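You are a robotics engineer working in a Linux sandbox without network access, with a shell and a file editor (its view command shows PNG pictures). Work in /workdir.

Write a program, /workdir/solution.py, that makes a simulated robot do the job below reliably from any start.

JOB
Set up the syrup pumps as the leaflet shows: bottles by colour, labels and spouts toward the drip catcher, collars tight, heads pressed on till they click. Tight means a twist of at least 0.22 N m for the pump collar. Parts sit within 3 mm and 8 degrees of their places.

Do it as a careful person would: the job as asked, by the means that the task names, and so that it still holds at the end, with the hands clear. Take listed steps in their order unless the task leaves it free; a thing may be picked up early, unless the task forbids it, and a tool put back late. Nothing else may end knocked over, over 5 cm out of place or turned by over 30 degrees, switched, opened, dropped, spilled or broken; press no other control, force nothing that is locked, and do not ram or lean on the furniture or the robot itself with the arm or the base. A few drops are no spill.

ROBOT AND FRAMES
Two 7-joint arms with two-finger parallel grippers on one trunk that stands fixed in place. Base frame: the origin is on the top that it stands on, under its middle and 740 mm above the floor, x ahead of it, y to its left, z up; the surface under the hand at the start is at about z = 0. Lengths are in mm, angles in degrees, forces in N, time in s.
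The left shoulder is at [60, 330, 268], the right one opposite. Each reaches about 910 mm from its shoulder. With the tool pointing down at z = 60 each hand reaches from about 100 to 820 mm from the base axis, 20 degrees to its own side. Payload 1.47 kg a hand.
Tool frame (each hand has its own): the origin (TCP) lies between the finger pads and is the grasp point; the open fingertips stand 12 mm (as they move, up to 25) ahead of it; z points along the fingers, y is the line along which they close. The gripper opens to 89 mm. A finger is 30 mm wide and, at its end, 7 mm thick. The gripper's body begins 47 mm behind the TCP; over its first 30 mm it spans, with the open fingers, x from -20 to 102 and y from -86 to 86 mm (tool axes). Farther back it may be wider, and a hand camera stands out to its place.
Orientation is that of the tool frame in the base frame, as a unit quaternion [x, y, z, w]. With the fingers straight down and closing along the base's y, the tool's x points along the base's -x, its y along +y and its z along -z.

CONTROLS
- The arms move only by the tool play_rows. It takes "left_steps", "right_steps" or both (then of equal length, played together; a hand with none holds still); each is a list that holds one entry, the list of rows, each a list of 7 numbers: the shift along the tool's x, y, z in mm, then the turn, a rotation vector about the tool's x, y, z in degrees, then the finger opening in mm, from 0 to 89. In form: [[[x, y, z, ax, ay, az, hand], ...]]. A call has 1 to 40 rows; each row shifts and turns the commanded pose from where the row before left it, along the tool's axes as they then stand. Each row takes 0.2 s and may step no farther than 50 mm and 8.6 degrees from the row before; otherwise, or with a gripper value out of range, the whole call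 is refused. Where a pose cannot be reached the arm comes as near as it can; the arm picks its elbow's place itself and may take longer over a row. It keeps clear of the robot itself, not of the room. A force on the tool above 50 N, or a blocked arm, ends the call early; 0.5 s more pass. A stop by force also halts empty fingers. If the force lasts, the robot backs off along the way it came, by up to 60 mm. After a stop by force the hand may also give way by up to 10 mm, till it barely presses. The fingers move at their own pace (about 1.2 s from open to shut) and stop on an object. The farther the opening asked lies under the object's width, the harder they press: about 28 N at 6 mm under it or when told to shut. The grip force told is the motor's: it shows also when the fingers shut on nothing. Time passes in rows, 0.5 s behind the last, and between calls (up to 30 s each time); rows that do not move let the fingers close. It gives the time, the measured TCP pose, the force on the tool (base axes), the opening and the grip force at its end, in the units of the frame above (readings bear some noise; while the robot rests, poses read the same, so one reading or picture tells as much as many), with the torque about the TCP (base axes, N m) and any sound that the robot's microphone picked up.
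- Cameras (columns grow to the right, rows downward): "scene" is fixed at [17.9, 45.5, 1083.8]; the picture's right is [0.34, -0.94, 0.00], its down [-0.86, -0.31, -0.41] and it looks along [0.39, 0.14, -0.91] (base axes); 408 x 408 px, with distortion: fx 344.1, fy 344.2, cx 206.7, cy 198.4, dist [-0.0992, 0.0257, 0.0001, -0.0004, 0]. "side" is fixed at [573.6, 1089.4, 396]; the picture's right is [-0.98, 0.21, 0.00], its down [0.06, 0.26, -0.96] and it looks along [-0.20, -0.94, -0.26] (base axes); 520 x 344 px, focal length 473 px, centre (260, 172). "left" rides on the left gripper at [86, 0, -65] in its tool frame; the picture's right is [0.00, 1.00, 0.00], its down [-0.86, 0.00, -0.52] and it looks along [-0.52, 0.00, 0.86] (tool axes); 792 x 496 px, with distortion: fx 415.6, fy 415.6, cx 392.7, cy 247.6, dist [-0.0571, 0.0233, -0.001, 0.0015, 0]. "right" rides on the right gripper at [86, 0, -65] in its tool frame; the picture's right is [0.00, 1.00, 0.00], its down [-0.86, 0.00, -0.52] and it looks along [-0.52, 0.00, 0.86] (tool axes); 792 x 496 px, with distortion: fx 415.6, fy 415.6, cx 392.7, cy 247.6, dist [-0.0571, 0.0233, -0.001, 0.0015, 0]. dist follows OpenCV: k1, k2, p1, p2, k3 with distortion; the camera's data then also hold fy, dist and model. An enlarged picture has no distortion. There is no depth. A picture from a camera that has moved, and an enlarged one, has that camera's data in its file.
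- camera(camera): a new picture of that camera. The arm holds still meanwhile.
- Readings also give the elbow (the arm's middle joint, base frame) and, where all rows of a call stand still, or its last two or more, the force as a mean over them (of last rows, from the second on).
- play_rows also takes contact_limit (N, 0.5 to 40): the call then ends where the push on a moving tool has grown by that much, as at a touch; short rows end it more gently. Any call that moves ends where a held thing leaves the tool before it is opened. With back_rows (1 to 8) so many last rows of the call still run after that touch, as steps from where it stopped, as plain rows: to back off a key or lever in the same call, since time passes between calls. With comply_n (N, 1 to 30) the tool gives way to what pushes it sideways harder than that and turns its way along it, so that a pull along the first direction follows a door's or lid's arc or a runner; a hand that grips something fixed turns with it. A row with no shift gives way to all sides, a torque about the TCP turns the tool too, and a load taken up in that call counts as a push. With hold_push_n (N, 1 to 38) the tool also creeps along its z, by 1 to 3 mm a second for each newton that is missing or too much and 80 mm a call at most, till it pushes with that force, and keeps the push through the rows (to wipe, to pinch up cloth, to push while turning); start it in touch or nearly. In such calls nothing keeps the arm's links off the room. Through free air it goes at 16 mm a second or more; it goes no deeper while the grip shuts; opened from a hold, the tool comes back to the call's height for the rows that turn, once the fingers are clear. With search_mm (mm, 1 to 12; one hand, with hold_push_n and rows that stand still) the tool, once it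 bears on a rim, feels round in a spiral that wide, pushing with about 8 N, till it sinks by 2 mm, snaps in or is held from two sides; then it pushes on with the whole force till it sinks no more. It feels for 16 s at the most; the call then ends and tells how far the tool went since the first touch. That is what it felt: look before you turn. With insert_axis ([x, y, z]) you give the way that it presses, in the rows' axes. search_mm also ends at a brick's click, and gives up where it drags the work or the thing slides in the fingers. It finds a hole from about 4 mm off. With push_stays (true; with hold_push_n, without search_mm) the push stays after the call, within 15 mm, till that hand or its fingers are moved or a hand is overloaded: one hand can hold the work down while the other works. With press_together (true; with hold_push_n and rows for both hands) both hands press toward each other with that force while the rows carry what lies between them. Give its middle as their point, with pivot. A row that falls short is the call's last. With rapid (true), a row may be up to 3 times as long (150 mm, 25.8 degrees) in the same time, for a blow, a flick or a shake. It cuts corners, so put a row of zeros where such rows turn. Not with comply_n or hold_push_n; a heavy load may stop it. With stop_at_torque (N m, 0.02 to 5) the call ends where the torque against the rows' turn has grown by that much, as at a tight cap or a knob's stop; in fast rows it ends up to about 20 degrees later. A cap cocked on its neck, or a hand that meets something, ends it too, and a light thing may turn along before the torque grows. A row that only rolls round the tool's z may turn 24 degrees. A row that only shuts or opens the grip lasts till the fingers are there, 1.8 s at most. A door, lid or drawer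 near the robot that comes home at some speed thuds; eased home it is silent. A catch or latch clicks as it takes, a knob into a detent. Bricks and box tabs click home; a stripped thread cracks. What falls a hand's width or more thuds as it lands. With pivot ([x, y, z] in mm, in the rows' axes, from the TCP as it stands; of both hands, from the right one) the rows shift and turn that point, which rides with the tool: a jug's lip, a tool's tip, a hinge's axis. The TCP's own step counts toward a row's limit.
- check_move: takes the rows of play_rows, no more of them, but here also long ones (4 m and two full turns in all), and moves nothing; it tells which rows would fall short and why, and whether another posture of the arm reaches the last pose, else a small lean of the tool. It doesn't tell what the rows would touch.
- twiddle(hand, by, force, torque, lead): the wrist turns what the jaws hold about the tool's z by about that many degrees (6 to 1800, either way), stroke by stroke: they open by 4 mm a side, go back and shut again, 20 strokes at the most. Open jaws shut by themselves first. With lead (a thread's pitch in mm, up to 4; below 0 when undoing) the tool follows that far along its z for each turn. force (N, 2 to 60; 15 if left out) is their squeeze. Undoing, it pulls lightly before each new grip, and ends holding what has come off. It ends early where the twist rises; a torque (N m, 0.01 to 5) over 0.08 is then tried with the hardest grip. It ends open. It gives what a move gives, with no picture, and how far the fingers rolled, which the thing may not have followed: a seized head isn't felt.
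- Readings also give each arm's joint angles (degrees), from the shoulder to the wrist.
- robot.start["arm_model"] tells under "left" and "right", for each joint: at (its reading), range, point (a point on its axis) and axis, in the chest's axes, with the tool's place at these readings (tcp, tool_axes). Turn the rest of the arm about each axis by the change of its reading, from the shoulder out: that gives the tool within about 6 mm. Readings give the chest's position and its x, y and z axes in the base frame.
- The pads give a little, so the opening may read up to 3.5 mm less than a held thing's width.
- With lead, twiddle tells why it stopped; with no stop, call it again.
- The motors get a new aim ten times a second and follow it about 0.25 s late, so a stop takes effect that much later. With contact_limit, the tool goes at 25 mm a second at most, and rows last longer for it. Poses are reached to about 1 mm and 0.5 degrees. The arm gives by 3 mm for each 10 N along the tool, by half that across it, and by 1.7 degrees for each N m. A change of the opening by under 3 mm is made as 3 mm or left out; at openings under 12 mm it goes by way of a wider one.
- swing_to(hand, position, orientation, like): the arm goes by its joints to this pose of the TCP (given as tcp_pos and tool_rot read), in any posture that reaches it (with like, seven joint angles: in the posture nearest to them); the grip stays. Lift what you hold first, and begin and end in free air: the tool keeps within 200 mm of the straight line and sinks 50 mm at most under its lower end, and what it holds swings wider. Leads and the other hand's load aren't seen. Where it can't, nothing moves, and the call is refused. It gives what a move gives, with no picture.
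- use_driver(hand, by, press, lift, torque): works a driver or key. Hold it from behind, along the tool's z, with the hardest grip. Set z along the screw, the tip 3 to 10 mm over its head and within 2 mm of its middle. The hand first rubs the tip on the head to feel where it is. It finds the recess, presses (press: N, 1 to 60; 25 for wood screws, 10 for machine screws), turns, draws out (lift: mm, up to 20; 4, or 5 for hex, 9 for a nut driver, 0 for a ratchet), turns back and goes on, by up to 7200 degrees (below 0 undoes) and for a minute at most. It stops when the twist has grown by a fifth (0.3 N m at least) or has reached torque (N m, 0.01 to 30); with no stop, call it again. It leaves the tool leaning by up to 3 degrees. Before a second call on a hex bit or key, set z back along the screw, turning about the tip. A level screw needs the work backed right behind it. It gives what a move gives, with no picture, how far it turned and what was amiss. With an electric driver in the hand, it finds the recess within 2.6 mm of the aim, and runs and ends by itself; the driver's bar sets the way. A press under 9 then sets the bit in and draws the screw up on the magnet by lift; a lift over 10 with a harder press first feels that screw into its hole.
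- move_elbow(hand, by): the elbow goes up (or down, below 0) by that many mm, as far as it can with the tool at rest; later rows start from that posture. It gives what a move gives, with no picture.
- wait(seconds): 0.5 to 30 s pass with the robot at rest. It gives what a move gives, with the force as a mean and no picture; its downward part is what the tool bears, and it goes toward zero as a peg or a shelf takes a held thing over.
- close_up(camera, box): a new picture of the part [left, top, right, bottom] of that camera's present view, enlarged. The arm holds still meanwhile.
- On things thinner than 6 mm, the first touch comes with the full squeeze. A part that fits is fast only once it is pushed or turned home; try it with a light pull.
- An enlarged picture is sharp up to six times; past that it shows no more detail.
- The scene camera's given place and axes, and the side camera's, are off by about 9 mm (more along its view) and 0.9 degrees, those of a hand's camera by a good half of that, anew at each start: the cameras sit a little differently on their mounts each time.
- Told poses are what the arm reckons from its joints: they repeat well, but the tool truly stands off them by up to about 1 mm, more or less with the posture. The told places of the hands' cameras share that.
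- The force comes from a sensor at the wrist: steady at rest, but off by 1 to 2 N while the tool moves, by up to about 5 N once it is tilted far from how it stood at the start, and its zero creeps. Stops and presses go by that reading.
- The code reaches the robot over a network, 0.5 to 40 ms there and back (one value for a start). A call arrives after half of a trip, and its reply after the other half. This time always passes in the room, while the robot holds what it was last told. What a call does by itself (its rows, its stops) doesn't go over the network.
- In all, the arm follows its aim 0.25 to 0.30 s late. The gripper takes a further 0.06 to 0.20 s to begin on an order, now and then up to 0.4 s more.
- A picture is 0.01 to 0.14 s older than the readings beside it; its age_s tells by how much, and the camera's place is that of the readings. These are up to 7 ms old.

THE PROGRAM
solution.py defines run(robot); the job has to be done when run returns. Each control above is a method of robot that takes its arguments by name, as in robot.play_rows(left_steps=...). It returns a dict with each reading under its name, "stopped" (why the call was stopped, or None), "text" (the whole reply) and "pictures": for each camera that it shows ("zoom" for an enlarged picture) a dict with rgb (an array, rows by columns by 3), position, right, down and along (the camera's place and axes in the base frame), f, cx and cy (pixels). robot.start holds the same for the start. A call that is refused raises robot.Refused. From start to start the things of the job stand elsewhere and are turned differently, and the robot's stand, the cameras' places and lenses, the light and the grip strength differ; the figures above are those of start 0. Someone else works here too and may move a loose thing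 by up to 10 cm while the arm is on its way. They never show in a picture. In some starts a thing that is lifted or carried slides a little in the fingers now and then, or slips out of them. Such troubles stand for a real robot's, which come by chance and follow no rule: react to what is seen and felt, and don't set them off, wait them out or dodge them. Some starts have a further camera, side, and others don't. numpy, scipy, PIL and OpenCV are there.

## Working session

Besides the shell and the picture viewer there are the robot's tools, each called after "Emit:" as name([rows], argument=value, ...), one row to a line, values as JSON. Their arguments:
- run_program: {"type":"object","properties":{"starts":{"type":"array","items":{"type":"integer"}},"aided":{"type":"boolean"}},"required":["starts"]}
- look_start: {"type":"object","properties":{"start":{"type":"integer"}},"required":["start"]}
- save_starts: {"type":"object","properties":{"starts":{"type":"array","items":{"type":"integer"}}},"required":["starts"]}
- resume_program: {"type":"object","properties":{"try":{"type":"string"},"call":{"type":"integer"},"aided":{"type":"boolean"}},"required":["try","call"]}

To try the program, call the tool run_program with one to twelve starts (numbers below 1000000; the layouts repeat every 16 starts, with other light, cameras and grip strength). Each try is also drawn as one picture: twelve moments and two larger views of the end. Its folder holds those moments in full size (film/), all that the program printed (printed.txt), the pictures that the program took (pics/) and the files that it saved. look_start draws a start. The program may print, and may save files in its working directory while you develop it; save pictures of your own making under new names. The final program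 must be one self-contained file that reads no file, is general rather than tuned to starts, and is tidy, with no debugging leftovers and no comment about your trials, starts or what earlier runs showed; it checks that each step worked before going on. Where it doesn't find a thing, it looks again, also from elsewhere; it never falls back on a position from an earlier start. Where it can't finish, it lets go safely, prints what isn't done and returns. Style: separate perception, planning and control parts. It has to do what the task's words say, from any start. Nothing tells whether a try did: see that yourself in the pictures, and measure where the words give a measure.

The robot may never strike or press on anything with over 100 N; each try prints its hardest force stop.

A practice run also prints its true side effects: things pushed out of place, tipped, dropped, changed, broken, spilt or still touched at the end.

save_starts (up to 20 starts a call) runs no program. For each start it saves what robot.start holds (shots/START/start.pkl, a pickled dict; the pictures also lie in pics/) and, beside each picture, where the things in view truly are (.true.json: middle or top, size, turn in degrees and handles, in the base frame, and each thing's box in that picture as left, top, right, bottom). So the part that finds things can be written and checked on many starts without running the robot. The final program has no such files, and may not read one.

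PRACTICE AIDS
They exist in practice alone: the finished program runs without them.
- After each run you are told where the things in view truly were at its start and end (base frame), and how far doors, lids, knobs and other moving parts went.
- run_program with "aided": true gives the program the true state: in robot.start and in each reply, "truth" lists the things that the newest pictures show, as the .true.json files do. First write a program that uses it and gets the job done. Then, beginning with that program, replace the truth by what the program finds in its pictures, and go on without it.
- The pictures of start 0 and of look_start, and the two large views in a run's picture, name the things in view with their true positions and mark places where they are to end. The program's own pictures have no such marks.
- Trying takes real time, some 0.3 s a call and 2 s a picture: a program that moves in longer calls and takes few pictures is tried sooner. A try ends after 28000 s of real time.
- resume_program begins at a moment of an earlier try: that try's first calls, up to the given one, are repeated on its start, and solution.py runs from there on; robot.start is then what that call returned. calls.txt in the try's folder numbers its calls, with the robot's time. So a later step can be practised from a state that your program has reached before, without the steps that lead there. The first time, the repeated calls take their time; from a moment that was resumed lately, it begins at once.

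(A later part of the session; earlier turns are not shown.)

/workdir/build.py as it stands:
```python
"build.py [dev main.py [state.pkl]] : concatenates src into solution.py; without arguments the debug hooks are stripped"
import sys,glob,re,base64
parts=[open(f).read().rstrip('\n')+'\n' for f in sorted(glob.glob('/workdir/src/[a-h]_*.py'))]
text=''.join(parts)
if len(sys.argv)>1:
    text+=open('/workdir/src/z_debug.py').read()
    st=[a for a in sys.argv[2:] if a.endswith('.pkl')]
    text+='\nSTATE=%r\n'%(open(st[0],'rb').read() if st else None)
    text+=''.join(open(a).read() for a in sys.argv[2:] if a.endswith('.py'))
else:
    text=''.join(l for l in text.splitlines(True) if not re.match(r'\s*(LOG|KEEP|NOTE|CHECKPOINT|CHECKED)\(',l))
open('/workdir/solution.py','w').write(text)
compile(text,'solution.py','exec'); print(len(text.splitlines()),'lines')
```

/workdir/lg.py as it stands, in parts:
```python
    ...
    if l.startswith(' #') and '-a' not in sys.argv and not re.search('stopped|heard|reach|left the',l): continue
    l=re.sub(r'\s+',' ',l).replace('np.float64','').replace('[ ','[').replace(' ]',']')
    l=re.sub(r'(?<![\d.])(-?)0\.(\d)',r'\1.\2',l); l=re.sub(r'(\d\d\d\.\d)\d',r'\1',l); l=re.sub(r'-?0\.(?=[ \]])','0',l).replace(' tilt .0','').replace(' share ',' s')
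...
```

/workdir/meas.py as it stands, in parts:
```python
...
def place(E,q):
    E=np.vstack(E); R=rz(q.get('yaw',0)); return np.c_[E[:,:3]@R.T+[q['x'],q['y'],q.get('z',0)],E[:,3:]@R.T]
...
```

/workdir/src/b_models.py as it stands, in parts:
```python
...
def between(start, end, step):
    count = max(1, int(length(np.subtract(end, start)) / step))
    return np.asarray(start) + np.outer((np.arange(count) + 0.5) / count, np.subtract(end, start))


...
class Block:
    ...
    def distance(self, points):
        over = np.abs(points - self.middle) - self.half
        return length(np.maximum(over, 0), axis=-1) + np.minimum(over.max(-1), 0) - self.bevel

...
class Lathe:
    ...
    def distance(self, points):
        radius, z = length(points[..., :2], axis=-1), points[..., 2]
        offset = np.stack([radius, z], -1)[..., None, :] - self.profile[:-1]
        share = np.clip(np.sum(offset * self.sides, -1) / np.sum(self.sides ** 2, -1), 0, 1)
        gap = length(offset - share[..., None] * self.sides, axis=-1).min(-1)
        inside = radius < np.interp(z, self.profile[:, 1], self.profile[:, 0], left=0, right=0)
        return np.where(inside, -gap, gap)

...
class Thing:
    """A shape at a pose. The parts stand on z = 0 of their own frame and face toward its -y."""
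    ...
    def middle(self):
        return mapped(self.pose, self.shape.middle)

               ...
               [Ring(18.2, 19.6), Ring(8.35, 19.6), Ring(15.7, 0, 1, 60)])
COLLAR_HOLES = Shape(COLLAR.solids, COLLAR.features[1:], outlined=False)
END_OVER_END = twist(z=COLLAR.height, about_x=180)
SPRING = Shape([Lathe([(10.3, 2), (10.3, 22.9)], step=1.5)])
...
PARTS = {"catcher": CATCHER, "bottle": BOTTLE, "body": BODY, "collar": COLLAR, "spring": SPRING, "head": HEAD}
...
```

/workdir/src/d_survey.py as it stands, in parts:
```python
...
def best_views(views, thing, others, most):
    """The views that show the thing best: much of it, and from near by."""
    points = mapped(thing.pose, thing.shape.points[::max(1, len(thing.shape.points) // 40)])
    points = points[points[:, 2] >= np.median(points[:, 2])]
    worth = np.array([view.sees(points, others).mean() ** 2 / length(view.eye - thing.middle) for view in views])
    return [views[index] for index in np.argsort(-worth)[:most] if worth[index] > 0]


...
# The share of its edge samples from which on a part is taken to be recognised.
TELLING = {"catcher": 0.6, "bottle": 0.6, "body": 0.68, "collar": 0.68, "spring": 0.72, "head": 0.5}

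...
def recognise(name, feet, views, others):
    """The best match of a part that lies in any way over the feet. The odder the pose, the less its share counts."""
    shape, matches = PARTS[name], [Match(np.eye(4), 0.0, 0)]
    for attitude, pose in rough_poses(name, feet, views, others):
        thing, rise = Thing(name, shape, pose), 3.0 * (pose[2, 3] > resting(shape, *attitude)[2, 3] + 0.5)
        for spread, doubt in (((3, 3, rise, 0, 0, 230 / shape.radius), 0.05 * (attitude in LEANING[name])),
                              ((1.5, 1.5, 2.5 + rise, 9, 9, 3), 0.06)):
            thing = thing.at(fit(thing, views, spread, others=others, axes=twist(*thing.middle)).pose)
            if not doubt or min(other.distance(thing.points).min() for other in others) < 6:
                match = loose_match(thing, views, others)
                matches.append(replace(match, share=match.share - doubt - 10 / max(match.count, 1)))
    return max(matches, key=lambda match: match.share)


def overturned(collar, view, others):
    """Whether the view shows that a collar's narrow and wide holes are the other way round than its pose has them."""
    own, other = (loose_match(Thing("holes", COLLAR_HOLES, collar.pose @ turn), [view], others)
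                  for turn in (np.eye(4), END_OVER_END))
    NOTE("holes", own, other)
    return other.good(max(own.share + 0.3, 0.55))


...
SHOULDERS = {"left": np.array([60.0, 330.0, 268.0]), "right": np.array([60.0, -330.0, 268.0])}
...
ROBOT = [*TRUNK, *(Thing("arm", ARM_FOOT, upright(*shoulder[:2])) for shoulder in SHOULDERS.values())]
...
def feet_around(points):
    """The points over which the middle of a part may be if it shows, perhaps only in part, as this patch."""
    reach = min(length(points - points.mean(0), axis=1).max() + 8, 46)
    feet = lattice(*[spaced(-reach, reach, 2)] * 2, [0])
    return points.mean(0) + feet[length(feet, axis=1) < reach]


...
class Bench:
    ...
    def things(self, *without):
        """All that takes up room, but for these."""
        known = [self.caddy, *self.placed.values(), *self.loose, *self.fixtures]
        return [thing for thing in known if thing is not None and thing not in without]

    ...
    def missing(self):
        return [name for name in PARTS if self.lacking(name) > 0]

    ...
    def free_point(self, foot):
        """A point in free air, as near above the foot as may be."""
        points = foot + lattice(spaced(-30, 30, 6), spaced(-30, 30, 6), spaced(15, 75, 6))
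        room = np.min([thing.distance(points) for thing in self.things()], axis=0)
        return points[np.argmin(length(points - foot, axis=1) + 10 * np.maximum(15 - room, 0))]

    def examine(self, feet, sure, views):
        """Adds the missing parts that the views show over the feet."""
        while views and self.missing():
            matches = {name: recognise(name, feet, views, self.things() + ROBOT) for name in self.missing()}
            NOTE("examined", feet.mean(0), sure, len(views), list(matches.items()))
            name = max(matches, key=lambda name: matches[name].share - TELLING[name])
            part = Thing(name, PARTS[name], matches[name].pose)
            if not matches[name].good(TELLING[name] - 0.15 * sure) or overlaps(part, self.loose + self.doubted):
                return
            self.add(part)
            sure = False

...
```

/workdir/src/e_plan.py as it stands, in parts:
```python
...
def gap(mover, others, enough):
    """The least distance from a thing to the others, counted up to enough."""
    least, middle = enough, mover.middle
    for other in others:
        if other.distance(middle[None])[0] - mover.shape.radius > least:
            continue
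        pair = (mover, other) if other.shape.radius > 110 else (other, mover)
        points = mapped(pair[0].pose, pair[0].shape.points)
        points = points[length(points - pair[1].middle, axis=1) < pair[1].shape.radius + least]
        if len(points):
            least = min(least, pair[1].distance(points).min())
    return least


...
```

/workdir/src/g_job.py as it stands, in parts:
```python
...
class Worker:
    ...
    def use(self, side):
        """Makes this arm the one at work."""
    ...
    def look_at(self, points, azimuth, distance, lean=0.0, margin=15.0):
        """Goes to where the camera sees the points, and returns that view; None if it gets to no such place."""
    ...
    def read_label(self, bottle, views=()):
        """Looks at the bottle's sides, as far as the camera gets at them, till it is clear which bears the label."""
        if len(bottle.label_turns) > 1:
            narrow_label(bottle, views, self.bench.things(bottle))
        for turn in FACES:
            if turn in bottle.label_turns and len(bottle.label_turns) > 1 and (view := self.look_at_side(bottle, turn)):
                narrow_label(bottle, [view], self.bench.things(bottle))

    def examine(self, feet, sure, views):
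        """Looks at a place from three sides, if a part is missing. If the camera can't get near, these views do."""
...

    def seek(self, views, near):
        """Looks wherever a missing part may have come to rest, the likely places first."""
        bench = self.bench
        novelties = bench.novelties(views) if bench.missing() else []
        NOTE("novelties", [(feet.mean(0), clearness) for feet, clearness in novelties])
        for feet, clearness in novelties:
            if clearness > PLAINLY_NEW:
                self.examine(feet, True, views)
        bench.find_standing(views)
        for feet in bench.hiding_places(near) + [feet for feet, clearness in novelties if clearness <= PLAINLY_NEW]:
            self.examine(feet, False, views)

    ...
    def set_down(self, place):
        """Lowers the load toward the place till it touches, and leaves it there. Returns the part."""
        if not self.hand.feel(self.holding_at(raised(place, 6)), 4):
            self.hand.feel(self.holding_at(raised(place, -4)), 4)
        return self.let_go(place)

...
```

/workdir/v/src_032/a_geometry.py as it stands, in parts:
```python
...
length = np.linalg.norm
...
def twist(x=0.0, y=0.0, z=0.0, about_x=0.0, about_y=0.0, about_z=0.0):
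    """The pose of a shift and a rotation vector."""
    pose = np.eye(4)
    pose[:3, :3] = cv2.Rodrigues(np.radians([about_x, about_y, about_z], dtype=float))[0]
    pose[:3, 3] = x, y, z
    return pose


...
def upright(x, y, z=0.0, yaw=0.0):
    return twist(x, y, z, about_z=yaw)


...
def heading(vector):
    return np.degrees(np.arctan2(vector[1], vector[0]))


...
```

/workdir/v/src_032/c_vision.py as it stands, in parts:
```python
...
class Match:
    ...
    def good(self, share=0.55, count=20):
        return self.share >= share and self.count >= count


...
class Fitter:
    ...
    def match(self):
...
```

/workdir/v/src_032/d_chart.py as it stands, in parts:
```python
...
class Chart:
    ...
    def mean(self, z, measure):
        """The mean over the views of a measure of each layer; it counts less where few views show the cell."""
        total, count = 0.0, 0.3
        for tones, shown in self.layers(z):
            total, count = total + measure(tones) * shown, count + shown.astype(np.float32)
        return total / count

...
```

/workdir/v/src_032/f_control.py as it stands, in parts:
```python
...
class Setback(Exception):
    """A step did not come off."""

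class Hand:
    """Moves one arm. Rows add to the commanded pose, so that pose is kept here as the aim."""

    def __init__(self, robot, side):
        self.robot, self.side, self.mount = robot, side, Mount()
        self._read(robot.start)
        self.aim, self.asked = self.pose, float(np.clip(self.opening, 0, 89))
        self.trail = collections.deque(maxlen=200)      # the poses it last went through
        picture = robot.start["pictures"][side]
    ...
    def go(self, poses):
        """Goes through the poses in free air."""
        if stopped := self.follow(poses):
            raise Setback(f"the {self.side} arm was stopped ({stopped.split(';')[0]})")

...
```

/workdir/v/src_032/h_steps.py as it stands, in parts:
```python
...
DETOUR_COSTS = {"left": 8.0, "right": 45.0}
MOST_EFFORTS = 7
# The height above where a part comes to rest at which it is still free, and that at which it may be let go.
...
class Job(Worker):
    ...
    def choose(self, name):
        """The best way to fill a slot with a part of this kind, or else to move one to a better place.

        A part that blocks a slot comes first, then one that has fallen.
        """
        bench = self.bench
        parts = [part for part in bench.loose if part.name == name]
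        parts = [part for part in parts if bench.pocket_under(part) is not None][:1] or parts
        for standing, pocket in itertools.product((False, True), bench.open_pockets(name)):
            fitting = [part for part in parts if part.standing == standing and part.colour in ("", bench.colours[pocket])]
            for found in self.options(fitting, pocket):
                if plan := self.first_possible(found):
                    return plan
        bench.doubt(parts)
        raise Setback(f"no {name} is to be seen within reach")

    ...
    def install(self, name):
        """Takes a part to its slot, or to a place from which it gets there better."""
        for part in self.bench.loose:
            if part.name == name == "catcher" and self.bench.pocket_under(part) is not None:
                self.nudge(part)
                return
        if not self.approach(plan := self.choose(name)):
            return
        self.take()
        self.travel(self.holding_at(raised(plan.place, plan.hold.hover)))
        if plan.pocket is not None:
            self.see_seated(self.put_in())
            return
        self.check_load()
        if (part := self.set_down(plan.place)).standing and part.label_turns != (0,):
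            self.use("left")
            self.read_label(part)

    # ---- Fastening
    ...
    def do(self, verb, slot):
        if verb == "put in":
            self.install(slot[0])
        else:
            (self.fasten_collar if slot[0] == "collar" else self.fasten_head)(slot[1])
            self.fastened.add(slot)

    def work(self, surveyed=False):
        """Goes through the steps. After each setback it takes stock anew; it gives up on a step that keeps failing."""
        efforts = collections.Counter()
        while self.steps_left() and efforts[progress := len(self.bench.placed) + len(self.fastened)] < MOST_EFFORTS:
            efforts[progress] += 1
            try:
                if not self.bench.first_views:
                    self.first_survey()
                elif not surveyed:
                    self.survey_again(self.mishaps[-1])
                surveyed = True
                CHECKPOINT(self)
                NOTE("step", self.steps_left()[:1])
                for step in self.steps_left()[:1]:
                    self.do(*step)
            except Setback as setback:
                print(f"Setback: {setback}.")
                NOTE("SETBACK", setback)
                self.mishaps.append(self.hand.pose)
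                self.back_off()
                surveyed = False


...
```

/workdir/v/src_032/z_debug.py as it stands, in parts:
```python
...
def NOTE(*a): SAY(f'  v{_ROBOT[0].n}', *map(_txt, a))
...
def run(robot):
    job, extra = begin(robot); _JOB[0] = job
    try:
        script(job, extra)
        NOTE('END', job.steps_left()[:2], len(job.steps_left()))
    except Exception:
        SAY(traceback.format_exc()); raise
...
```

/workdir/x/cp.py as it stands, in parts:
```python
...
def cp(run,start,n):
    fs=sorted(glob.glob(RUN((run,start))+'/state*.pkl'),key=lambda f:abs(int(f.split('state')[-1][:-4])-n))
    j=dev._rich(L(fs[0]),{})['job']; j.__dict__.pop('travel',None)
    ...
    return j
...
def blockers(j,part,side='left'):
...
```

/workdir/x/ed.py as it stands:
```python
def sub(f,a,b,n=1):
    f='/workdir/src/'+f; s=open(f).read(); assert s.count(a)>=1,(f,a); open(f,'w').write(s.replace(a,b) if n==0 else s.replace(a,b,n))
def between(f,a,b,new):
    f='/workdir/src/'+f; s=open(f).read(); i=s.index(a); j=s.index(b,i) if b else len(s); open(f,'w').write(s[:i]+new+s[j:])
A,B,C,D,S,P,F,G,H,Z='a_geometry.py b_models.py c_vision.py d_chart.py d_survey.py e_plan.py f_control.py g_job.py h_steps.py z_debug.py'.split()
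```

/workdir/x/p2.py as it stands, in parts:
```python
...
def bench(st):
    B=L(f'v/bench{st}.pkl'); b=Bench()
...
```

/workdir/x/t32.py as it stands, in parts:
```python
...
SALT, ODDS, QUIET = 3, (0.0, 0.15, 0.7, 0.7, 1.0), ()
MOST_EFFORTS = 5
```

```bash
cd /workdir/x; python3 - <<'EOF'
from ed import *
sub(B,'COLLAR.features[1:]','COLLAR.features[1:3]')
EOF
OMP_NUM_THREADS=1 python3 q15.py 2>&1 | sed 's/np.float64//g'; python3 - <<'EOF'
import re,glob,collections
D=collections.defaultdict(list)
for f in glob.glob('/workdir/runs/03[23]_start*/log.txt'):
    for l in open(f):
        if ' examined ' in l:
            sure=' True ' in l
            for m in re.finditer(r'\((\w+) \[\[.*?share (-?[\d.]+) n (\d+)',l): D[m[1],sure].append((float(m[2]),int(m[3])))
for k,v in sorted(D.items()): print(k,len(v),sorted(v,reverse=True)[:22])
EOF
```

```text
58 standing: own [0.81 0.97 1.  ] other [0.   0.3  0.35] flips 0 whole [0.86 0.9  0.97]
(0.0, 31, 21, 356, 180, 0.62, [(0.03, 36), (0.97, 60)], True)
(0.0, 31, 21, 372, 180, 0.71, [(0.14, 36), (1.0, 60)], True)
(180.0, 31, 39, 501, None, 0.77, [(0.62, 60), (0.0, 36)], False)
(90.0, 31, 39, 530, 90, 0.94, [(1.0, 36), (0.0, 60)], False)
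(180.0, 33, 68, 293, 180, 0.95, [(0.92, 60), (0.0, 36)], False)
(90.0, 33, 68, 313, 90, 0.88, [(0.97, 36), (0.02, 60)], False)
(90.0, 33, 68, 317, 90, 0.72, [(0.06, 36), (0.63, 60)], True)
(90.0, 33, 68, 321, 90, 0.88, [(0.97, 36), (0.02, 60)], False)
(180.0, 33, 69, 329, 180, 0.97, [(0.95, 60), (0.47, 36)], False)
(0.0, 33, 69, 333, 180, 0.62, [(0.0, 36), (0.97, 60)], True)
(180.0, 33, 69, 337, 180, 0.97, [(0.95, 60), (0.56, 36)], False)
(0.0, 33, 69, 341, 180, 0.62, [(0.0, 36), (0.97, 60)], True)
(90.0, 33, 70, 520, 90, 0.96, [(1.0, 24), (1.0, 24)], False)
(90.0, 33, 70, 536, 90, 0.97, [(1.0, 36), (0.1, 60)], False)
(90.0, 33, 70, 540, 90, 0.74, [(0.03, 36), (0.62, 60)], True)
(90.0, 33, 70, 544, 90, 0.96, [(1.0, 36), (0.07, 60)], False)
('body', True) 11 [(0.88, 681), (0.88, 663), (0.87, 687), (0.87, 681), (0.85, 554), (0.84, 690), (0.83, 639), (0.83, 632), (0.81, 659), (0.77, 676), (0.73, 683)]
('bottle', False) 7 [(0.52, 328), (0.48, 271), (0.45, 275), (0.28, 372), (0.23, 340), (0.21, 286), (0.19, 418)]
('bottle', True) 7 [(0.81, 551), (0.81, 506), (0.8, 529), (0.35, 443), (0.29, 494), (0.17, 355), (0.15, 365)]
('catcher', True) 3 [(0.89, 660), (0.86, 660), (0.86, 660)]
('collar', False) 169 [(0.92, 424), (0.64, 134), (0.63, 124), (0.51, 190), (0.51, 147), (0.5, 349), (0.5, 235), (0.49, 223), (0.49, 155), (0.48, 282), (0.48, 195), (0.47, 390), (0.47, 335), (0.47, 227), (0.46, 407), (0.46, 196), (0.46, 61), (0.45, 332), (0.45, 327), (0.45, 326), (0.45, 114), (0.45, 87)]
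('collar', True) 9 [(0.96, 435), (0.93, 438), (0.93, 437), (0.93, 291), (0.92, 451), (0.9, 436), (0.87, 429), (0.83, 430), (0.26, 477)]
('head', False) 1 [(0.18, 497)]
('head', True) 9 [(0.83, 438), (0.83, 432), (0.82, 432), (0.81, 450), (0.8, 444), (0.77, 492), (0.67, 485), (0.6, 447), (0.22, 504)]
('spring', False) 50 [(0.6, 43), (0.6, 40), (0.57, 28), (0.56, 45), (0.51, 43), (0.5, 27), (0.47, 126), (0.46, 186), (0.45, 207), (0.42, 186), (0.41, 117), (0.4, 179), (0.4, 143), (0.39, 163), (0.37, 195), (0.37, 170), (0.35, 198), (0.33, 60), (0.3, 27), (0.27, 121), (0.26, 198), (0.25, 207)]
('spring', True) 4 [(0.88, 207), (0.68, 207), (0.37, 207), (0.32, 207)]
```

```bash
cd /workdir/x; cat > e42.py <<'EOF'
from ed import *
sub(S,'max(own.share + 0.3, 0.55)','max(own.share + 0.3, 0.5)')
sub(S,'match.share - doubt - 10 / max(match.count, 1)','match.share - doubt - 25 / max(match.count, 1)')
sub(S,'TELLING = {"catcher": 0.6, "bottle": 0.6, "body": 0.68, "collar": 0.68, "spring": 0.72, "head": 0.5}',
      'TELLING = {"catcher": 0.58, "bottle": 0.57, "body": 0.63, "collar": 0.58, "spring": 0.56, "head": 0.47}')
sub(H,'''        if (part := self.set_down(plan.place)).standing and part.label_turns != (0,):
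            self.use("left")
            self.read_label(part)
''','''        if not (part := self.set_down(plan.place)).standing:
            self.find_again(part)
        elif part.label_turns != (0,):
            self.use("left")
            self.read_label(part)
''')
sub(G,'''    def seek(self, views, near):''','''    def find_again(self, part):
        """Looks how a part has come to rest that may have rolled since it was let go."""
        self.use("left")
        self.bench.loose.remove(part)
        self.examine(feet_around(part.points * (1, 1, 0)), True, [])
        for other in self.bench.loose[-1:]:
            other.colour = other.colour or part.colour * (other.name == part.name)

    def seek(self, views, near):''')
sub(H,'MOST_EFFORTS = 7','MOST_EFFORTS, VAIN_SEARCH_EFFORTS = 12, 3')
sub(H,'''                self.mishaps.append(self.hand.pose)
''','''                efforts[progress] += VAIN_SEARCH_EFFORTS * (not surveyed_ok)
                self.mishaps.append(self.hand.pose)
''')
EOF
echo; grep -n "def reach\|def look_at\b" -A0 ../src/g_job.py; cat > q16.py <<'EOF'
from q4 import *
for st,n,name,pose in ((64,295,'collar',upright(300.5,200,44.7)@twist(about_x=180)),(71,463,'spring',upright(346,205,25))):
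    j=cp(33,st,n-8); b=j.bench
    p=j.plan.part if j.plan and j.plan.part in b.loose else [p for p in b.loose if p.name==name][0]
    b.loose=[q for q in b.loose if q.name!=name]; b.loose.append(Thing(name,PARTS[name],pose)); j.load=None
    t=time.time()
    try: j.choose(name)
    except Setback as e: print(e, blockers(j,Thing(name,PARTS[name],pose)))
    print(time.time()-t)
EOF
OMP_NUM_THREADS=1 python3 q16.py | cut -c1-250
```

```text
44:    def reach(self, goal):
--
80:    def look_at(self, points, azimuth, distance, lean=0.0, margin=15.0):
  v0 not possible <collar [300. 200.  45.] 0 tilt 180 ax -90> left t75 l150 [  2.   8. -10.] pick s30 r148 rel s60 r292 [  90. -150.   18.] 67.65 False
  v0 not possible <collar [300. 200.  45.] 0 tilt 180 ax -90> left t90 l150 [  0.   9. -10.] pick s30 r137 rel s60 r292 [  90. -150.   18.] 67.81 False
  v0 not possible <collar [300. 200.  45.] 0 tilt 180 ax -90> left t105 l150 [ -2.   8. -10.] pick s30 r126 rel s60 r292 [  90. -150.   18.] 67.98 False
  v0 not possible <collar [300. 200.  45.] 0 tilt 180 ax -90> left t120 l150 [ -4.   7. -10.] pick s30 r114 rel s60 r292 [  90. -150.   18.] 68.16 False
  v0 not possible <collar [300. 200.  45.] 0 tilt 180 ax -90> left t135 l150 [ -6.   6. -10.] pick s30 r102 rel s60 r292 [  90. -150.   18.] 68.35 False
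  v0 plan <collar [300. 200.  45.] 0 tilt 180 ax -90> left t135 l150 [ -6.   6. -10.] pick s30 r102 rel s60 r60 [ 110. -150.   18.] None 74.96
220.63000464439392
  v0 plan <spring [346. 205.  25.] 0> left t-60 l12 [-2.  3. 29.] None 31.46
33.43592143058777
```

```bash
cd /workdir/x; cat > e42.py <<'EOF'
from ed import *
sub(S,'max(own.share + 0.3, 0.55)','max(own.share + 0.3, 0.5)')
sub(S,'match.share - doubt - 10 / max(match.count, 1)','match.share - doubt - 25 / max(match.count, 1)')
sub(S,'TELLING = {"catcher": 0.6, "bottle": 0.6, "body": 0.68, "collar": 0.68, "spring": 0.72, "head": 0.5}',
      'TELLING = {"catcher": 0.58, "bottle": 0.57, "body": 0.63, "collar": 0.58, "spring": 0.56, "head": 0.47}\nLENIENCE = 0.13     # less will do where something is known to lie')
sub(S,'TELLING[name] - 0.15 * sure','TELLING[name] - LENIENCE * sure')
sub(H,'''        if (part := self.set_down(plan.place)).standing and part.label_turns != (0,):
            self.use("left")
            self.read_label(part)
''','''        if not (part := self.set_down(plan.place)).standing:
            self.find_again(part)
        elif part.label_turns != (0,):
            self.use("left")
            self.read_label(part)
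''')
between(G,'    def examine(self','    def seek(','''    def look_round(self, feet, size):
        """Views from three sides, as far as the camera gets there, of where a part of this size may be."""
        spot, extent = self.bench.free_point(feet.mean(0)), max(np.ptp(feet[:, :2], axis=0).max() / 2 + size, 55.0)
        inward = heading(SHOULDERS["left"] - spot)
        return [view for turn in (-95, 0, 95)
                if (view := self.look_at(spot[None], inward + turn, 230 + size, margin=extent))]

    def examine(self, feet, sure, views):
        """Looks for the missing parts at a place. If the camera can't get near, these views do."""
        bench = self.bench
        if bench.missing():
            close = self.look_round(feet, max(PARTS[name].radius for name in bench.missing()))
            spot = Thing("spot", SPRING, twist(*bench.free_point(feet.mean(0)) - SPRING.middle))
            bench.examine(feet, sure, close if len(close) > 1 else close + best_views(views, spot, bench.things(), 3))

    def find_again(self, part):
        """Looks how a part has come to rest that may have rolled since it was let go."""
        self.use("left")
        feet = feet_around(part.points * (1, 1, 0))
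        if views := self.look_round(feet, part.shape.radius):
            match = recognise(part.name, feet, views, self.bench.things(part) + ROBOT)
            NOTE("found again", part, match)
            if not match.good(TELLING[part.name] - LENIENCE):
                raise Setback(f"the {part.name} has rolled away")
            part.pose = match.pose

''')
sub(H,'MOST_EFFORTS = 7','MOST_EFFORTS, IMPASSE_EFFORTS = 12, 3')
sub(H,'''                self.mishaps.append(self.hand.pose)
''','''                efforts[progress] += IMPASSE_EFFORTS * isinstance(setback, Impasse)
                self.mishaps.append(self.hand.pose)
''')
sub(H,'raise Setback(f"no {name} is to be seen within reach")','raise Impasse(f"no {name} is to be seen within reach")')
sub(F,'''class Hand:''','''class Impasse(Setback):
    """There is no way to go about a step."""


class Hand:''')
EOF
python3 e42.py; sed -i 's/^MOST_EFFORTS = 5/MOST_EFFORTS = 8/' t32.py; cat > q17.py <<'EOF'
from q4 import *
import cProfile,pstats
st,n,name,pose=64,295,'collar',upright(300.5,200,44.7)@twist(about_x=180)
j=cp(33,st,n-8); b=j.bench
b.loose=[q for q in b.loose if q.name!=name]; b.loose.append(Thing(name,PARTS[name],pose)); j.load=None
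cProfile.run('j.choose(name)','/tmp/p')
pstats.Stats('/tmp/p').sort_stats('cumtime').print_stats(32)
EOF
OMP_NUM_THREADS=1 python3 q17.py | cut -c1-150 | tail -38; grep -n "^class Shape" -A62 ../src/b_models.py
```

```text
   Ordered by: cumulative time
   List reduced from 306 to 32 due to restriction <32>

   ncalls  tottime  percall  cumtime  percall filename:lineno(function)
        1    0.000    0.000  345.634  345.634 {built-in method builtins.exec}
        1    0.000    0.000  345.634  345.634 <string>:1(<module>)
        1    0.000    0.000  345.634  345.634 /workdir/src/h_steps.py:80(choose)
   110135    7.310    0.000  321.964    0.003 /workdir/src/e_plan.py:98(gap)
    51808    0.396    0.000  321.547    0.006 /workdir/src/e_plan.py:112(clearance)
  2623577    4.028    0.000  304.278    0.000 /workdir/src/b_models.py:194(distance)
        3    0.000    0.000  269.500   89.833 /workdir/src/h_steps.py:66(first_possible)
        6    0.000    0.000  269.492   44.915 /workdir/src/e_plan.py:447(way_of)
 12104/13    0.012    0.000  269.491   20.730 {built-in method builtins.next}
       19    0.013    0.001  269.491   14.184 /workdir/src/e_plan.py:181(routes)
    46769    0.345    0.000  265.055    0.006 /workdir/src/e_plan.py:194(keeps)
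    46793    0.402    0.000  263.770    0.006 /workdir/src/e_plan.py:190(room)
      187    0.077    0.000  257.571    1.377 /workdir/src/e_plan.py:166(over_things)
    10353    0.142    0.000  256.556    0.025 /workdir/src/e_plan.py:174(<genexpr>)
  2623578    6.346    0.000  255.948    0.000 /workdir/src/b_models.py:172(distance)
    44516    0.080    0.000  254.541    0.006 /workdir/src/e_plan.py:203(<lambda>)
  2363691   54.399    0.000  162.550    0.000 /workdir/src/b_models.py:99(distance)
        4    0.000    0.000   76.134   19.034 /workdir/src/h_steps.py:56(options)
        2    0.002    0.001   76.134   38.067 /workdir/src/h_steps.py:43(detours)
 21425545   69.768    0.000   69.768    0.000 {method 'reduce' of 'numpy.ufunc' objects}
  3202684   30.870    0.000   68.807    0.000 /workdir/src/b_models.py:66(distance)
        8    0.044    0.006   57.672    7.209 /workdir/src/e_plan.py:402(picks)
     6967    0.087    0.000   54.178    0.008 /workdir/src/e_plan.py:373(pick_cost)
        8    0.005    0.001   22.520    2.815 /workdir/src/h_steps.py:34(onward_cost)
   460919    0.551    0.000   22.008    0.000 /workdir/src/b_models.py:145(distance)
       52    0.341    0.007   18.351    0.353 /workdir/src/e_plan.py:417(plans)
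  3607408   16.968    0.000   17.749    0.000 /workdir/src/a_geometry.py:56(mapped)
  3203120    1.592    0.000   16.094    0.000 {method 'max' of 'numpy.ndarray' objects}


156:class Shape:
157-    """Solids that take up room, and the edges by which the whole is known in a picture."""
158-
159-    def __init__(self, solids, marks=(), outlined=True):
160-        self.solids = list(solids)
161-        self.features = list(marks) + (self.solids if outlined else [])
162-        self.hulls = [solid.surface(12.0) for solid in self.solids]
163-        self.points = np.vstack(self.hulls)
164-        self.middle = (self.points.min(0) + self.points.max(0)) / 2
165-        self.radius = length(self.points - self.middle, axis=1).max()
166-        self.height = self.points[:, 2].max()
167-
168-    @cached_property
169-    def skin(self):
170-        return self.surface(2.0)
171-
172-    def distance(self, points):
173-        return np.min([solid.distance(points) for solid in self.solids], axis=0)
174-
175-    def surface(self, step):
176-        return np.vstack([solid.surface(step) for solid in self.solids])
177-
178-    def edges(self, eye):
179-        return np.vstack([feature.edges(eye) for feature in self.features])
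180-
181-
182-@dataclass(eq=False)
183-class Thing:
184-    """A shape at a pose. The parts stand on z = 0 of their own frame and face toward its -y."""
185-    name: str
186-    shape: Shape
187-    pose: np.ndarray
188-    colour: str = ""
189-    label_turns: tuple = (0,)       # a bottle's label may face -y after any of these turns of its frame
190-
191-    def at(self, pose):
192-        return replace(self, pose=pose)
193-
194-    def distance(self, points):
195-        return self.shape.distance(mapped(inverse(self.pose), points))
196-
197-    @property
198-    def middle(self):
199-        return mapped(self.pose, self.shape.middle)
200-
201-    @property
202-    def points(self):
203-        return mapped(self.pose, self.shape.points)
204-
205-    @property
206-    def standing(self):
207-        return tilt_of(self.pose) < 15
208-
209-
210-def joined(name, things):
211-    """The things as one, at the pose of the first."""
212-    back = inverse(things[0].pose)
213-    return Thing(name, Shape([Posed(thing.shape, back @ thing.pose) for thing in things]), things[0].pose)
214-
215-
216-POCKETS_X, POCKET_Y, POCKET_HALF, POCKET_FLOOR, CADDY_TOP = (-85.0, 0.0, 85.0), 32.5, 25.5, 10.0, 34.0
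217-TRAY_Y, TRAY_FLOOR, TRAY_RIM = -37.5, 8.0, 14.0
218-LEAFLET_COLOURS = ("red", "green", "orange")
```

```bash
cd /workdir/x; python3 - <<'EOF'
from ed import *
sub(P,'''        if other.distance(middle[None])[0] - mover.shape.radius > least:
            continue''','''        near = least + mover.shape.radius
        if length(other.middle - middle) - other.shape.radius > near or other.distance(middle[None])[0] > near:
            continue''')
EOF
cd ..; python3 build.py dev
```

```text
2772 lines
```

Emit:
run_program(starts=[72,73,74,75,76,77,78,79], aided=true)

```text
start 72: the program ran to its end; ended at 1348 s after 626 calls; force stops 1, the hardest at 50 N; side effects: none; picture: runs/034_start72/film.png
truly, at the start (base frame, mm): syrup caddy middle [359.0, 340.0, 17.0], turned -56.0 degrees; drip catcher middle [325.0, -113.0, 9.0], turned -135.0 degrees; syrup bottle middle [587.0, 447.0, 64.0], turned -34.0 degrees; pump body middle [754.0, 328.0, 99.0], turned -149.0 degrees; pump spring middle [477.0, 59.0, 12.0], turned 53.0 degrees; syrup bottle middle [715.0, 506.0, 64.0], turned 67.0 degrees; pump body middle [698.0, 295.0, 99.0], turned -149.0 degrees; pump spring middle [216.0, 130.0, 12.0], turned 8.0 degrees; syrup bottle middle [467.0, 441.0, 64.0], turned 146.0 degrees; pump body middle [642.0, 261.0, 99.0], turned -149.0 degrees; pump spring middle [306.0, 14.0, 12.0], turned -43.0 degrees; pump collar middle [256.0, 233.0, 10.0], turned 173.0 degrees; pump collar middle [163.0, 258.0, 10.0], turned 143.0 degrees; pump collar middle [80.0, 142.0, 10.0], turned -103.0 degrees; pump head middle [453.0, 118.0, 14.0], turned 117.0 degrees; pump head middle [199.0, 1.0, 14.0], turned -108.0 degrees
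truly, at the end (base frame, mm): syrup caddy middle [359.0, 340.0, 17.0], turned -56.0 degrees; drip catcher middle [327.0, 319.0, 17.0], turned -56.0 degrees; syrup bottle middle [339.0, 428.0, 74.0], turned -56.0 degrees; pump body middle [434.0, 287.0, 108.0], turned -158.0 degrees; pump spring middle [340.0, 429.0, 157.0], turned 102.0 degrees; syrup bottle middle [387.0, 358.0, 74.0], turned -56.0 degrees; pump body middle [339.0, 429.0, 108.0], turned -129.0 degrees; pump spring middle [434.0, 287.0, 157.0], turned 63.0 degrees; syrup bottle middle [434.0, 287.0, 74.0], turned -56.0 degrees; pump body middle [387.0, 358.0, 108.0], turned -126.0 degrees; pump spring middle [387.0, 358.0, 157.0], turned 29.0 degrees; pump collar middle [387.0, 358.0, 135.0], turned -161.0 degrees; pump collar middle [434.0, 287.0, 135.0], turned 169.0 degrees; pump collar middle [339.0, 428.0, 135.0], turned -16.0 degrees; pump head middle [322.0, 418.0, 184.0], turned -56.0 degrees; pump head middle [370.0, 346.0, 184.0], turned -55.0 degrees
Setback: the fingers did not close on the collar.
Setback: the left arm was stopped (stopped in row 10 (left hand): the held thing left the tool).

start 73: the program ran to its end; ended at 1094 s after 473 calls; force stops 0; side effects: none; picture: runs/034_start73/film.png
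truly, at the start (base frame, mm): syrup caddy middle [287.0, 170.0, 17.0], turned -56.0 degrees; drip catcher middle [384.0, -267.0, 9.0], turned 168.0 degrees; syrup bottle middle [507.0, 401.0, 64.0], turned -10.0 degrees; pump body middle [708.0, 338.0, 99.0], turned -163.0 degrees; pump spring middle [434.0, 198.0, 12.0], turned -123.0 degrees; syrup bottle middle [465.0, 580.0, 64.0], turned 84.0 degrees; pump body middle [645.0, 320.0, 99.0], turned -163.0 degrees; pump spring middle [111.0, -73.0, 12.0], turned 123.0 degrees; syrup bottle middle [378.0, 411.0, 64.0], turned 130.0 degrees; pump body middle [583.0, 301.0, 99.0], turned -163.0 degrees; pump spring middle [68.0, 42.0, 12.0], turned -94.0 degrees; pump collar middle [219.0, 48.0, 10.0], turned -30.0 degrees; pump collar middle [88.0, 159.0, 10.0], turned -118.0 degrees; pump collar middle [116.0, -176.0, 10.0], turned 125.0 degrees; pump head middle [404.0, -11.0, 14.0], turned -164.0 degrees; pump head middle [271.0, -87.0, 14.0], turned 8.0 degrees
truly, at the end (base frame, mm): syrup caddy middle [287.0, 170.0, 17.0], turned -56.0 degrees; drip catcher middle [256.0, 148.0, 17.0], turned -56.0 degrees; syrup bottle middle [268.0, 258.0, 74.0], turned -56.0 degrees; pump body middle [362.0, 117.0, 108.0], turned 153.0 degrees; pump spring middle [315.0, 188.0, 157.0], turned -136.0 degrees; syrup bottle middle [315.0, 188.0, 74.0], turned -56.0 degrees; pump body middle [315.0, 188.0, 108.0], turned 167.0 degrees; pump spring middle [268.0, 257.0, 157.0], turned 172.0 degrees; syrup bottle middle [362.0, 117.0, 74.0], turned -56.0 degrees; pump body middle [268.0, 258.0, 108.0], turned -178.0 degrees; pump spring middle [361.0, 117.0, 157.0], turned -48.0 degrees; pump collar middle [315.0,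 188.0, 135.0], turned -5.0 degrees; pump collar middle [362.0, 117.0, 135.0], turned -76.0 degrees; pump collar middle [268.0, 258.0, 135.0], turned 73.0 degrees; pump head middle [251.0, 247.0, 184.0], turned -57.0 degrees; pump head middle [345.0, 106.0, 184.0], turned -56.0 degrees

start 74: the program ran to its end; ended at 1348 s after 653 calls; force stops 1, the hardest at 50 N; side effects: none; picture: runs/034_start74/film.png
truly, at the start (base frame, mm): syrup caddy middle [377.0, 132.0, 17.0], turned -33.0 degrees; drip catcher middle [280.0, -139.0, 9.0], turned -134.0 degrees; syrup bottle middle [513.0, 486.0, 64.0], turned 128.0 degrees; pump body middle [687.0, 292.0, 99.0], turned -146.0 degrees; pump spring middle [83.0, 99.0, 12.0], turned -81.0 degrees; syrup bottle middle [523.0, 380.0, 64.0], turned -145.0 degrees; pump body middle [632.0, 256.0, 99.0], turned -146.0 degrees; pump spring middle [212.0, 4.0, 12.0], turned -140.0 degrees; syrup bottle middle [432.0, 414.0, 64.0], turned -131.0 degrees; pump body middle [578.0, 220.0, 99.0], turned -146.0 degrees; pump spring middle [272.0, -249.0, 12.0], turned -138.0 degrees; pump collar middle [152.0, -26.0, 10.0], turned -151.0 degrees; pump collar middle [170.0, 59.0, 10.0], turned 180.0 degrees; pump collar middle [101.0, 17.0, 10.0], turned -134.0 degrees; pump head middle [260.0, 39.0, 14.0], turned -137.0 degrees; pump head middle [172.0, -130.0, 14.0], turned 55.0 degrees
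truly, at the end (base frame, mm): syrup caddy middle [377.0, 132.0, 17.0], turned -33.0 degrees; drip catcher middle [355.0, 100.0, 17.0], turned -33.0 degrees; syrup bottle middle [324.0, 205.0, 74.0], turned -33.0 degrees; pump body middle [466.0, 112.0, 108.0], turned -168.0 degrees; pump spring middle [467.0, 112.0, 157.0], turned -39.0 degrees; syrup bottle middle [395.0, 158.0, 74.0], turned -33.0 degrees; pump body middle [395.0, 159.0, 108.0], turned -168.0 degrees; pump spring middle [324.0, 205.0, 157.0], turned -99.0 degrees; syrup bottle middle [466.0, 112.0, 74.0], turned -33.0 degrees; pump body middle [324.0, 205.0, 108.0], turned -152.0 degrees; pump spring middle [395.0, 159.0, 157.0], turned -96.0 degrees; pump collar middle [324.0, 205.0, 135.0], turned -102.0 degrees; pump collar middle [395.0, 158.0, 135.0], turned -153.0 degrees; pump collar middle [466.0, 112.0, 135.0], turned -107.0 degrees; pump head middle [384.0, 142.0, 184.0], turned -34.0 degrees; pump head middle [313.0, 188.0, 184.0], turned -32.0 degrees
Setback: the head does not go in.
Setback: the head is not where it was.

start 75: the program ran to its end; ended at 1296 s after 545 calls; force stops 0; side effects: none; picture: runs/034_start75/film.png
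truly, at the start (base frame, mm): syrup caddy middle [360.0, 251.0, 17.0], turned 14.0 degrees; drip catcher middle [331.0, -199.0, 9.0], turned 85.0 degrees; syrup bottle middle [669.0, 533.0, 64.0], turned 52.0 degrees; pump body middle [751.0, 418.0, 99.0], turned -139.0 degrees; pump spring middle [524.0, 138.0, 12.0], turned 163.0 degrees; syrup bottle middle [719.0, 590.0, 64.0], turned -38.0 degrees; pump body middle [702.0, 375.0, 99.0], turned -139.0 degrees; pump spring middle [407.0, 3.0, 12.0], turned -149.0 degrees; syrup bottle middle [422.0, 466.0, 64.0], turned 24.0 degrees; pump body middle [653.0, 332.0, 99.0], turned -139.0 degrees; pump spring middle [445.0, 54.0, 12.0], turned -19.0 degrees; pump collar middle [168.0, 148.0, 10.0], turned -15.0 degrees; pump collar middle [207.0, 29.0, 10.0], turned -44.0 degrees; pump collar middle [101.0, 64.0, 10.0], turned -76.0 degrees; pump head middle [308.0, 8.0, 14.0], turned -141.0 degrees; pump head middle [252.0, -92.0, 14.0], turned 140.0 degrees
truly, at the end (base frame, mm): syrup caddy middle [360.0, 251.0, 17.0], turned 14.0 degrees; drip catcher middle [370.0, 215.0, 17.0], turned -166.0 degrees; syrup bottle middle [270.0, 262.0, 74.0], turned 14.0 degrees; pump body middle [435.0, 304.0, 108.0], turned -149.0 degrees; pump spring middle [352.0, 283.0, 157.0], turned 175.0 degrees; syrup bottle middle [352.0, 283.0, 74.0], turned 15.0 degrees; pump body middle [270.0, 262.0, 108.0], turned -45.0 degrees; pump spring middle [436.0, 304.0, 157.0], turned -115.0 degrees; syrup bottle middle [435.0, 304.0, 74.0], turned 15.0 degrees; pump body middle [352.0, 283.0, 108.0], turned -151.0 degrees; pump spring middle [270.0, 263.0, 157.0], turned -4.0 degrees; pump collar middle [270.0, 262.0, 135.0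], turned 80.0 degrees; pump collar middle [352.0, 283.0, 135.0], turned -2.0 degrees; pump collar middle [435.0, 304.0, 135.0], turned 117.0 degrees; pump head middle [275.0, 243.0, 184.0], turned 15.0 degrees; pump head middle [358.0, 263.0, 184.0], turned 15.0 degrees
Setback: the left arm was stopped (stopped in row 13 (left hand): the held thing left the tool).

start 76: the program ran to its end; ended at 1363 s after 641 calls; force stops 0; side effects: none; picture: runs/034_start76/film.png
truly, at the start (base frame, mm): syrup caddy middle [412.0, 177.0, 17.0], turned -33.0 degrees; drip catcher middle [313.0, -182.0, 9.0], turned -153.0 degrees; syrup bottle middle [432.0, 534.0, 64.0], turned -177.0 degrees; pump body middle [647.0, 360.0, 99.0], turned -115.0 degrees; pump spring middle [222.0, 284.0, 12.0], turned -63.0 degrees; syrup bottle middle [532.0, 611.0, 64.0], turned -96.0 degrees; pump body middle [619.0, 302.0, 99.0], turned -115.0 degrees; pump spring middle [107.0, 205.0, 12.0], turned -79.0 degrees; syrup bottle middle [201.0, 390.0, 64.0], turned -33.0 degrees; pump body middle [592.0, 243.0, 99.0], turned -115.0 degrees; pump spring middle [134.0, -93.0, 12.0], turned 42.0 degrees; pump collar middle [193.0, 197.0, 10.0], turned -109.0 degrees; pump collar middle [67.0, 124.0, 10.0], turned -137.0 degrees; pump collar middle [104.0, -48.0, 10.0], turned -77.0 degrees; pump head middle [356.0, 5.0, 14.0], turned -97.0 degrees; pump head middle [264.0, -66.0, 14.0], turned -88.0 degrees
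truly, at the end (base frame, mm): syrup caddy middle [412.0, 177.0, 17.0], turned -33.0 degrees; drip catcher middle [390.0, 145.0, 17.0], turned -33.0 degrees; syrup bottle middle [359.0, 251.0, 74.0], turned -33.0 degrees; pump body middle [430.0, 204.0, 108.0], turned -139.0 degrees; pump spring middle [360.0, 251.0, 157.0], turned -84.0 degrees; syrup bottle middle [430.0, 204.0, 74.0], turned -34.0 degrees; pump body middle [360.0, 250.0, 108.0], turned -123.0 degrees; pump spring middle [501.0, 159.0, 157.0], turned -19.0 degrees; syrup bottle middle [501.0, 158.0, 74.0], turned -33.0 degrees; pump body middle [502.0, 158.0, 108.0], turned -121.0 degrees; pump spring middle [430.0, 205.0, 157.0], turned 103.0 degrees; pump collar middle [501.0, 158.0, 135.0], turned -92.0 degrees; pump collar middle [430.0, 204.0, 135.0], turned -79.0 degrees; pump collar middle [359.0, 251.0, 135.0], turned -26.0 degrees; pump head middle [349.0, 234.0, 184.0], turned -32.0 degrees; pump head middle [419.0, 187.0, 184.0], turned -33.0 degrees
Setback: the fingers did not close on the collar.
Setback: the left arm was stopped (stopped in row 15 (left hand): the held thing left the tool).

start 77: the program ran to its end; ended at 1103 s after 510 calls; force stops 0; side effects: none; picture: runs/034_start77/film.png
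truly, at the start (base frame, mm): syrup caddy middle [471.0, 135.0, 17.0], turned 41.0 degrees; drip catcher middle [345.0, -163.0, 9.0], turned -103.0 degrees; syrup bottle middle [643.0, 487.0, 64.0], turned 46.0 degrees; pump body middle [726.0, 341.0, 99.0], turned -136.0 degrees; pump spring middle [185.0, -124.0, 12.0], turned -36.0 degrees; syrup bottle middle [827.0, 395.0, 64.0], turned 137.0 degrees; pump body middle [679.0, 296.0, 99.0], turned -136.0 degrees; pump spring middle [166.0, 220.0, 12.0], turned -89.0 degrees; syrup bottle middle [443.0, 535.0, 64.0], turned 19.0 degrees; pump body middle [632.0, 250.0, 99.0], turned -136.0 degrees; pump spring middle [128.0, 26.0, 12.0], turned -130.0 degrees; pump collar middle [168.0, 58.0, 10.0], turned 137.0 degrees; pump collar middle [226.0, 131.0, 10.0], turned -17.0 degrees; pump collar middle [82.0, 88.0, 10.0], turned 65.0 degrees; pump head middle [294.0, 8.0, 14.0], turned 12.0 degrees; pump head middle [257.0, -56.0, 14.0], turned -125.0 degrees
truly, at the end (base frame, mm): syrup caddy middle [471.0, 135.0, 17.0], turned 41.0 degrees; drip catcher middle [496.0, 106.0, 17.0], turned -139.0 degrees; syrup bottle middle [386.0, 104.0, 74.0], turned 41.0 degrees; pump body middle [515.0, 215.0, 108.0], turned -154.0 degrees; pump spring middle [451.0, 159.0, 157.0], turned 19.0 degrees; syrup bottle middle [451.0, 160.0, 74.0], turned 41.0 degrees; pump body middle [386.0, 104.0, 108.0], turned -170.0 degrees; pump spring middle [515.0, 214.0, 157.0], turned -67.0 degrees; syrup bottle middle [515.0, 215.0, 74.0], turned 41.0 degrees; pump body middle [452.0, 160.0, 108.0], turned -154.0 degrees; pump spring middle [387.0, 104.0, 157.0], turned -76.0 degrees; pump collar middle [451.0, 160.0,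 135.0], turned 163.0 degrees; pump collar middle [386.0, 104.0, 135.0], turned -2.0 degrees; pump collar middle [515.0, 215.0, 135.0], turned 112.0 degrees; pump head middle [465.0, 145.0, 184.0], turned 41.0 degrees; pump head middle [399.0, 89.0, 185.0], turned 41.0 degrees

start 78: the program ran to its end; ended at 1191 s after 535 calls; force stops 0; side effects: none; picture: runs/034_start78/film.png
truly, at the start (base frame, mm): syrup caddy middle [417.0, 182.0, 17.0], turned 149.0 degrees; drip catcher middle [306.0, -192.0, 9.0], turned -140.0 degrees; syrup bottle middle [571.0, 452.0, 64.0], turned -126.0 degrees; pump body middle [680.0, 363.0, 99.0], turned -128.0 degrees; pump spring middle [174.0, -56.0, 12.0], turned -67.0 degrees; syrup bottle middle [493.0, 543.0, 64.0], turned -123.0 degrees; pump body middle [640.0, 312.0, 99.0], turned -128.0 degrees; pump spring middle [192.0, -111.0, 12.0], turned 142.0 degrees; syrup bottle middle [418.0, 438.0, 64.0], turned 70.0 degrees; pump body middle [600.0, 260.0, 99.0], turned -128.0 degrees; pump spring middle [180.0, 204.0, 12.0], turned -128.0 degrees; pump collar middle [190.0, 84.0, 10.0], turned 33.0 degrees; pump collar middle [67.0, 168.0, 10.0], turned 58.0 degrees; pump collar middle [44.0, -117.0, 10.0], turned -152.0 degrees; pump head middle [284.0, 19.0, 14.0], turned 22.0 degrees; pump head middle [260.0, -80.0, 14.0], turned 60.0 degrees
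truly, at the end (base frame, mm): syrup caddy middle [417.0, 183.0, 17.0], turned 149.0 degrees; drip catcher middle [436.0, 216.0, 17.0], turned -31.0 degrees; syrup bottle middle [473.0, 111.0, 74.0], turned 149.0 degrees; pump body middle [328.0, 199.0, 108.0], turned -149.0 degrees; pump spring middle [401.0, 155.0, 157.0], turned -25.0 degrees; syrup bottle middle [401.0, 155.0, 74.0], turned 149.0 degrees; pump body middle [473.0, 111.0, 108.0], turned -156.0 degrees; pump spring middle [473.0, 111.0, 157.0], turned -173.0 degrees; syrup bottle middle [328.0, 199.0, 74.0], turned 149.0 degrees; pump body middle [401.0, 155.0, 108.0], turned -159.0 degrees; pump spring middle [327.0, 199.0, 157.0], turned -90.0 degrees; pump collar middle [401.0, 155.0, 135.0], turned -112.0 degrees; pump collar middle [328.0, 199.0, 135.0], turned 107.0 degrees; pump collar middle [473.0, 111.0, 135.0], turned -93.0 degrees; pump head middle [485.0, 127.0, 184.0], turned 146.0 degrees; pump head middle [411.0, 173.0, 184.0], turned 150.0 degrees
Setback: the fingers did not close on the collar.

start 79: the program ran to its end; ended at 1392 s after 664 calls; force stops 1, the hardest at 50 N; side effects: none; picture: runs/034_start79/film.png
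truly, at the start (base frame, mm): syrup caddy middle [456.0, 172.0, 17.0], turned 125.0 degrees; drip catcher middle [365.0, -107.0, 9.0], turned -133.0 degrees; syrup bottle middle [506.0, 372.0, 64.0], turned -147.0 degrees; pump body middle [724.0, 412.0, 99.0], turned -110.0 degrees; pump spring middle [237.0, -183.0, 12.0], turned -145.0 degrees; syrup bottle middle [611.0, 511.0, 64.0], turned -99.0 degrees; pump body middle [702.0, 351.0, 99.0], turned -110.0 degrees; pump spring middle [255.0, 264.0, 12.0], turned -100.0 degrees; syrup bottle middle [388.0, 444.0, 64.0], turned 81.0 degrees; pump body middle [680.0, 290.0, 99.0], turned -110.0 degrees; pump spring middle [198.0, 61.0, 12.0], turned 73.0 degrees; pump collar middle [247.0, 158.0, 10.0], turned -167.0 degrees; pump collar middle [122.0, 104.0, 10.0], turned -136.0 degrees; pump collar middle [123.0, 17.0, 10.0], turned -144.0 degrees; pump head middle [330.0, 11.0, 14.0], turned 126.0 degrees; pump head middle [216.0, -25.0, 14.0], turned -137.0 degrees
truly, at the end (base frame, mm): syrup caddy middle [456.0, 172.0, 17.0], turned 125.0 degrees; drip catcher middle [487.0, 194.0, 17.0], turned -55.0 degrees; syrup bottle middle [479.0, 83.0, 74.0], turned 125.0 degrees; pump body middle [382.0, 223.0, 108.0], turned -102.0 degrees; pump spring middle [479.0, 83.0, 157.0], turned -103.0 degrees; syrup bottle middle [430.0, 153.0, 74.0], turned 125.0 degrees; pump body middle [480.0, 83.0, 108.0], turned -146.0 degrees; pump spring middle [382.0, 223.0, 157.0], turned -97.0 degrees; syrup bottle middle [382.0, 223.0, 74.0], turned 125.0 degrees; pump body middle [430.0, 153.0, 108.0], turned -127.0 degrees; pump spring middle [430.0, 152.0, 157.0], turned 111.0 degrees; pump collar middle [430.0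, 153.0, 135.0], turned -156.0 degrees; pump collar middle [479.0, 83.0, 135.0], turned -124.0 degrees; pump collar middle [382.0, 223.0, 135.0], turned -88.0 degrees; pump head middle [446.0, 164.0, 184.0], turned 126.0 degrees; pump head middle [496.0, 95.0, 184.0], turned 126.0 degrees
Setback: the fingers met something beside the catcher.
Setback: the spring is not where it was.
Setback: the left arm was stopped (out of reach).
```

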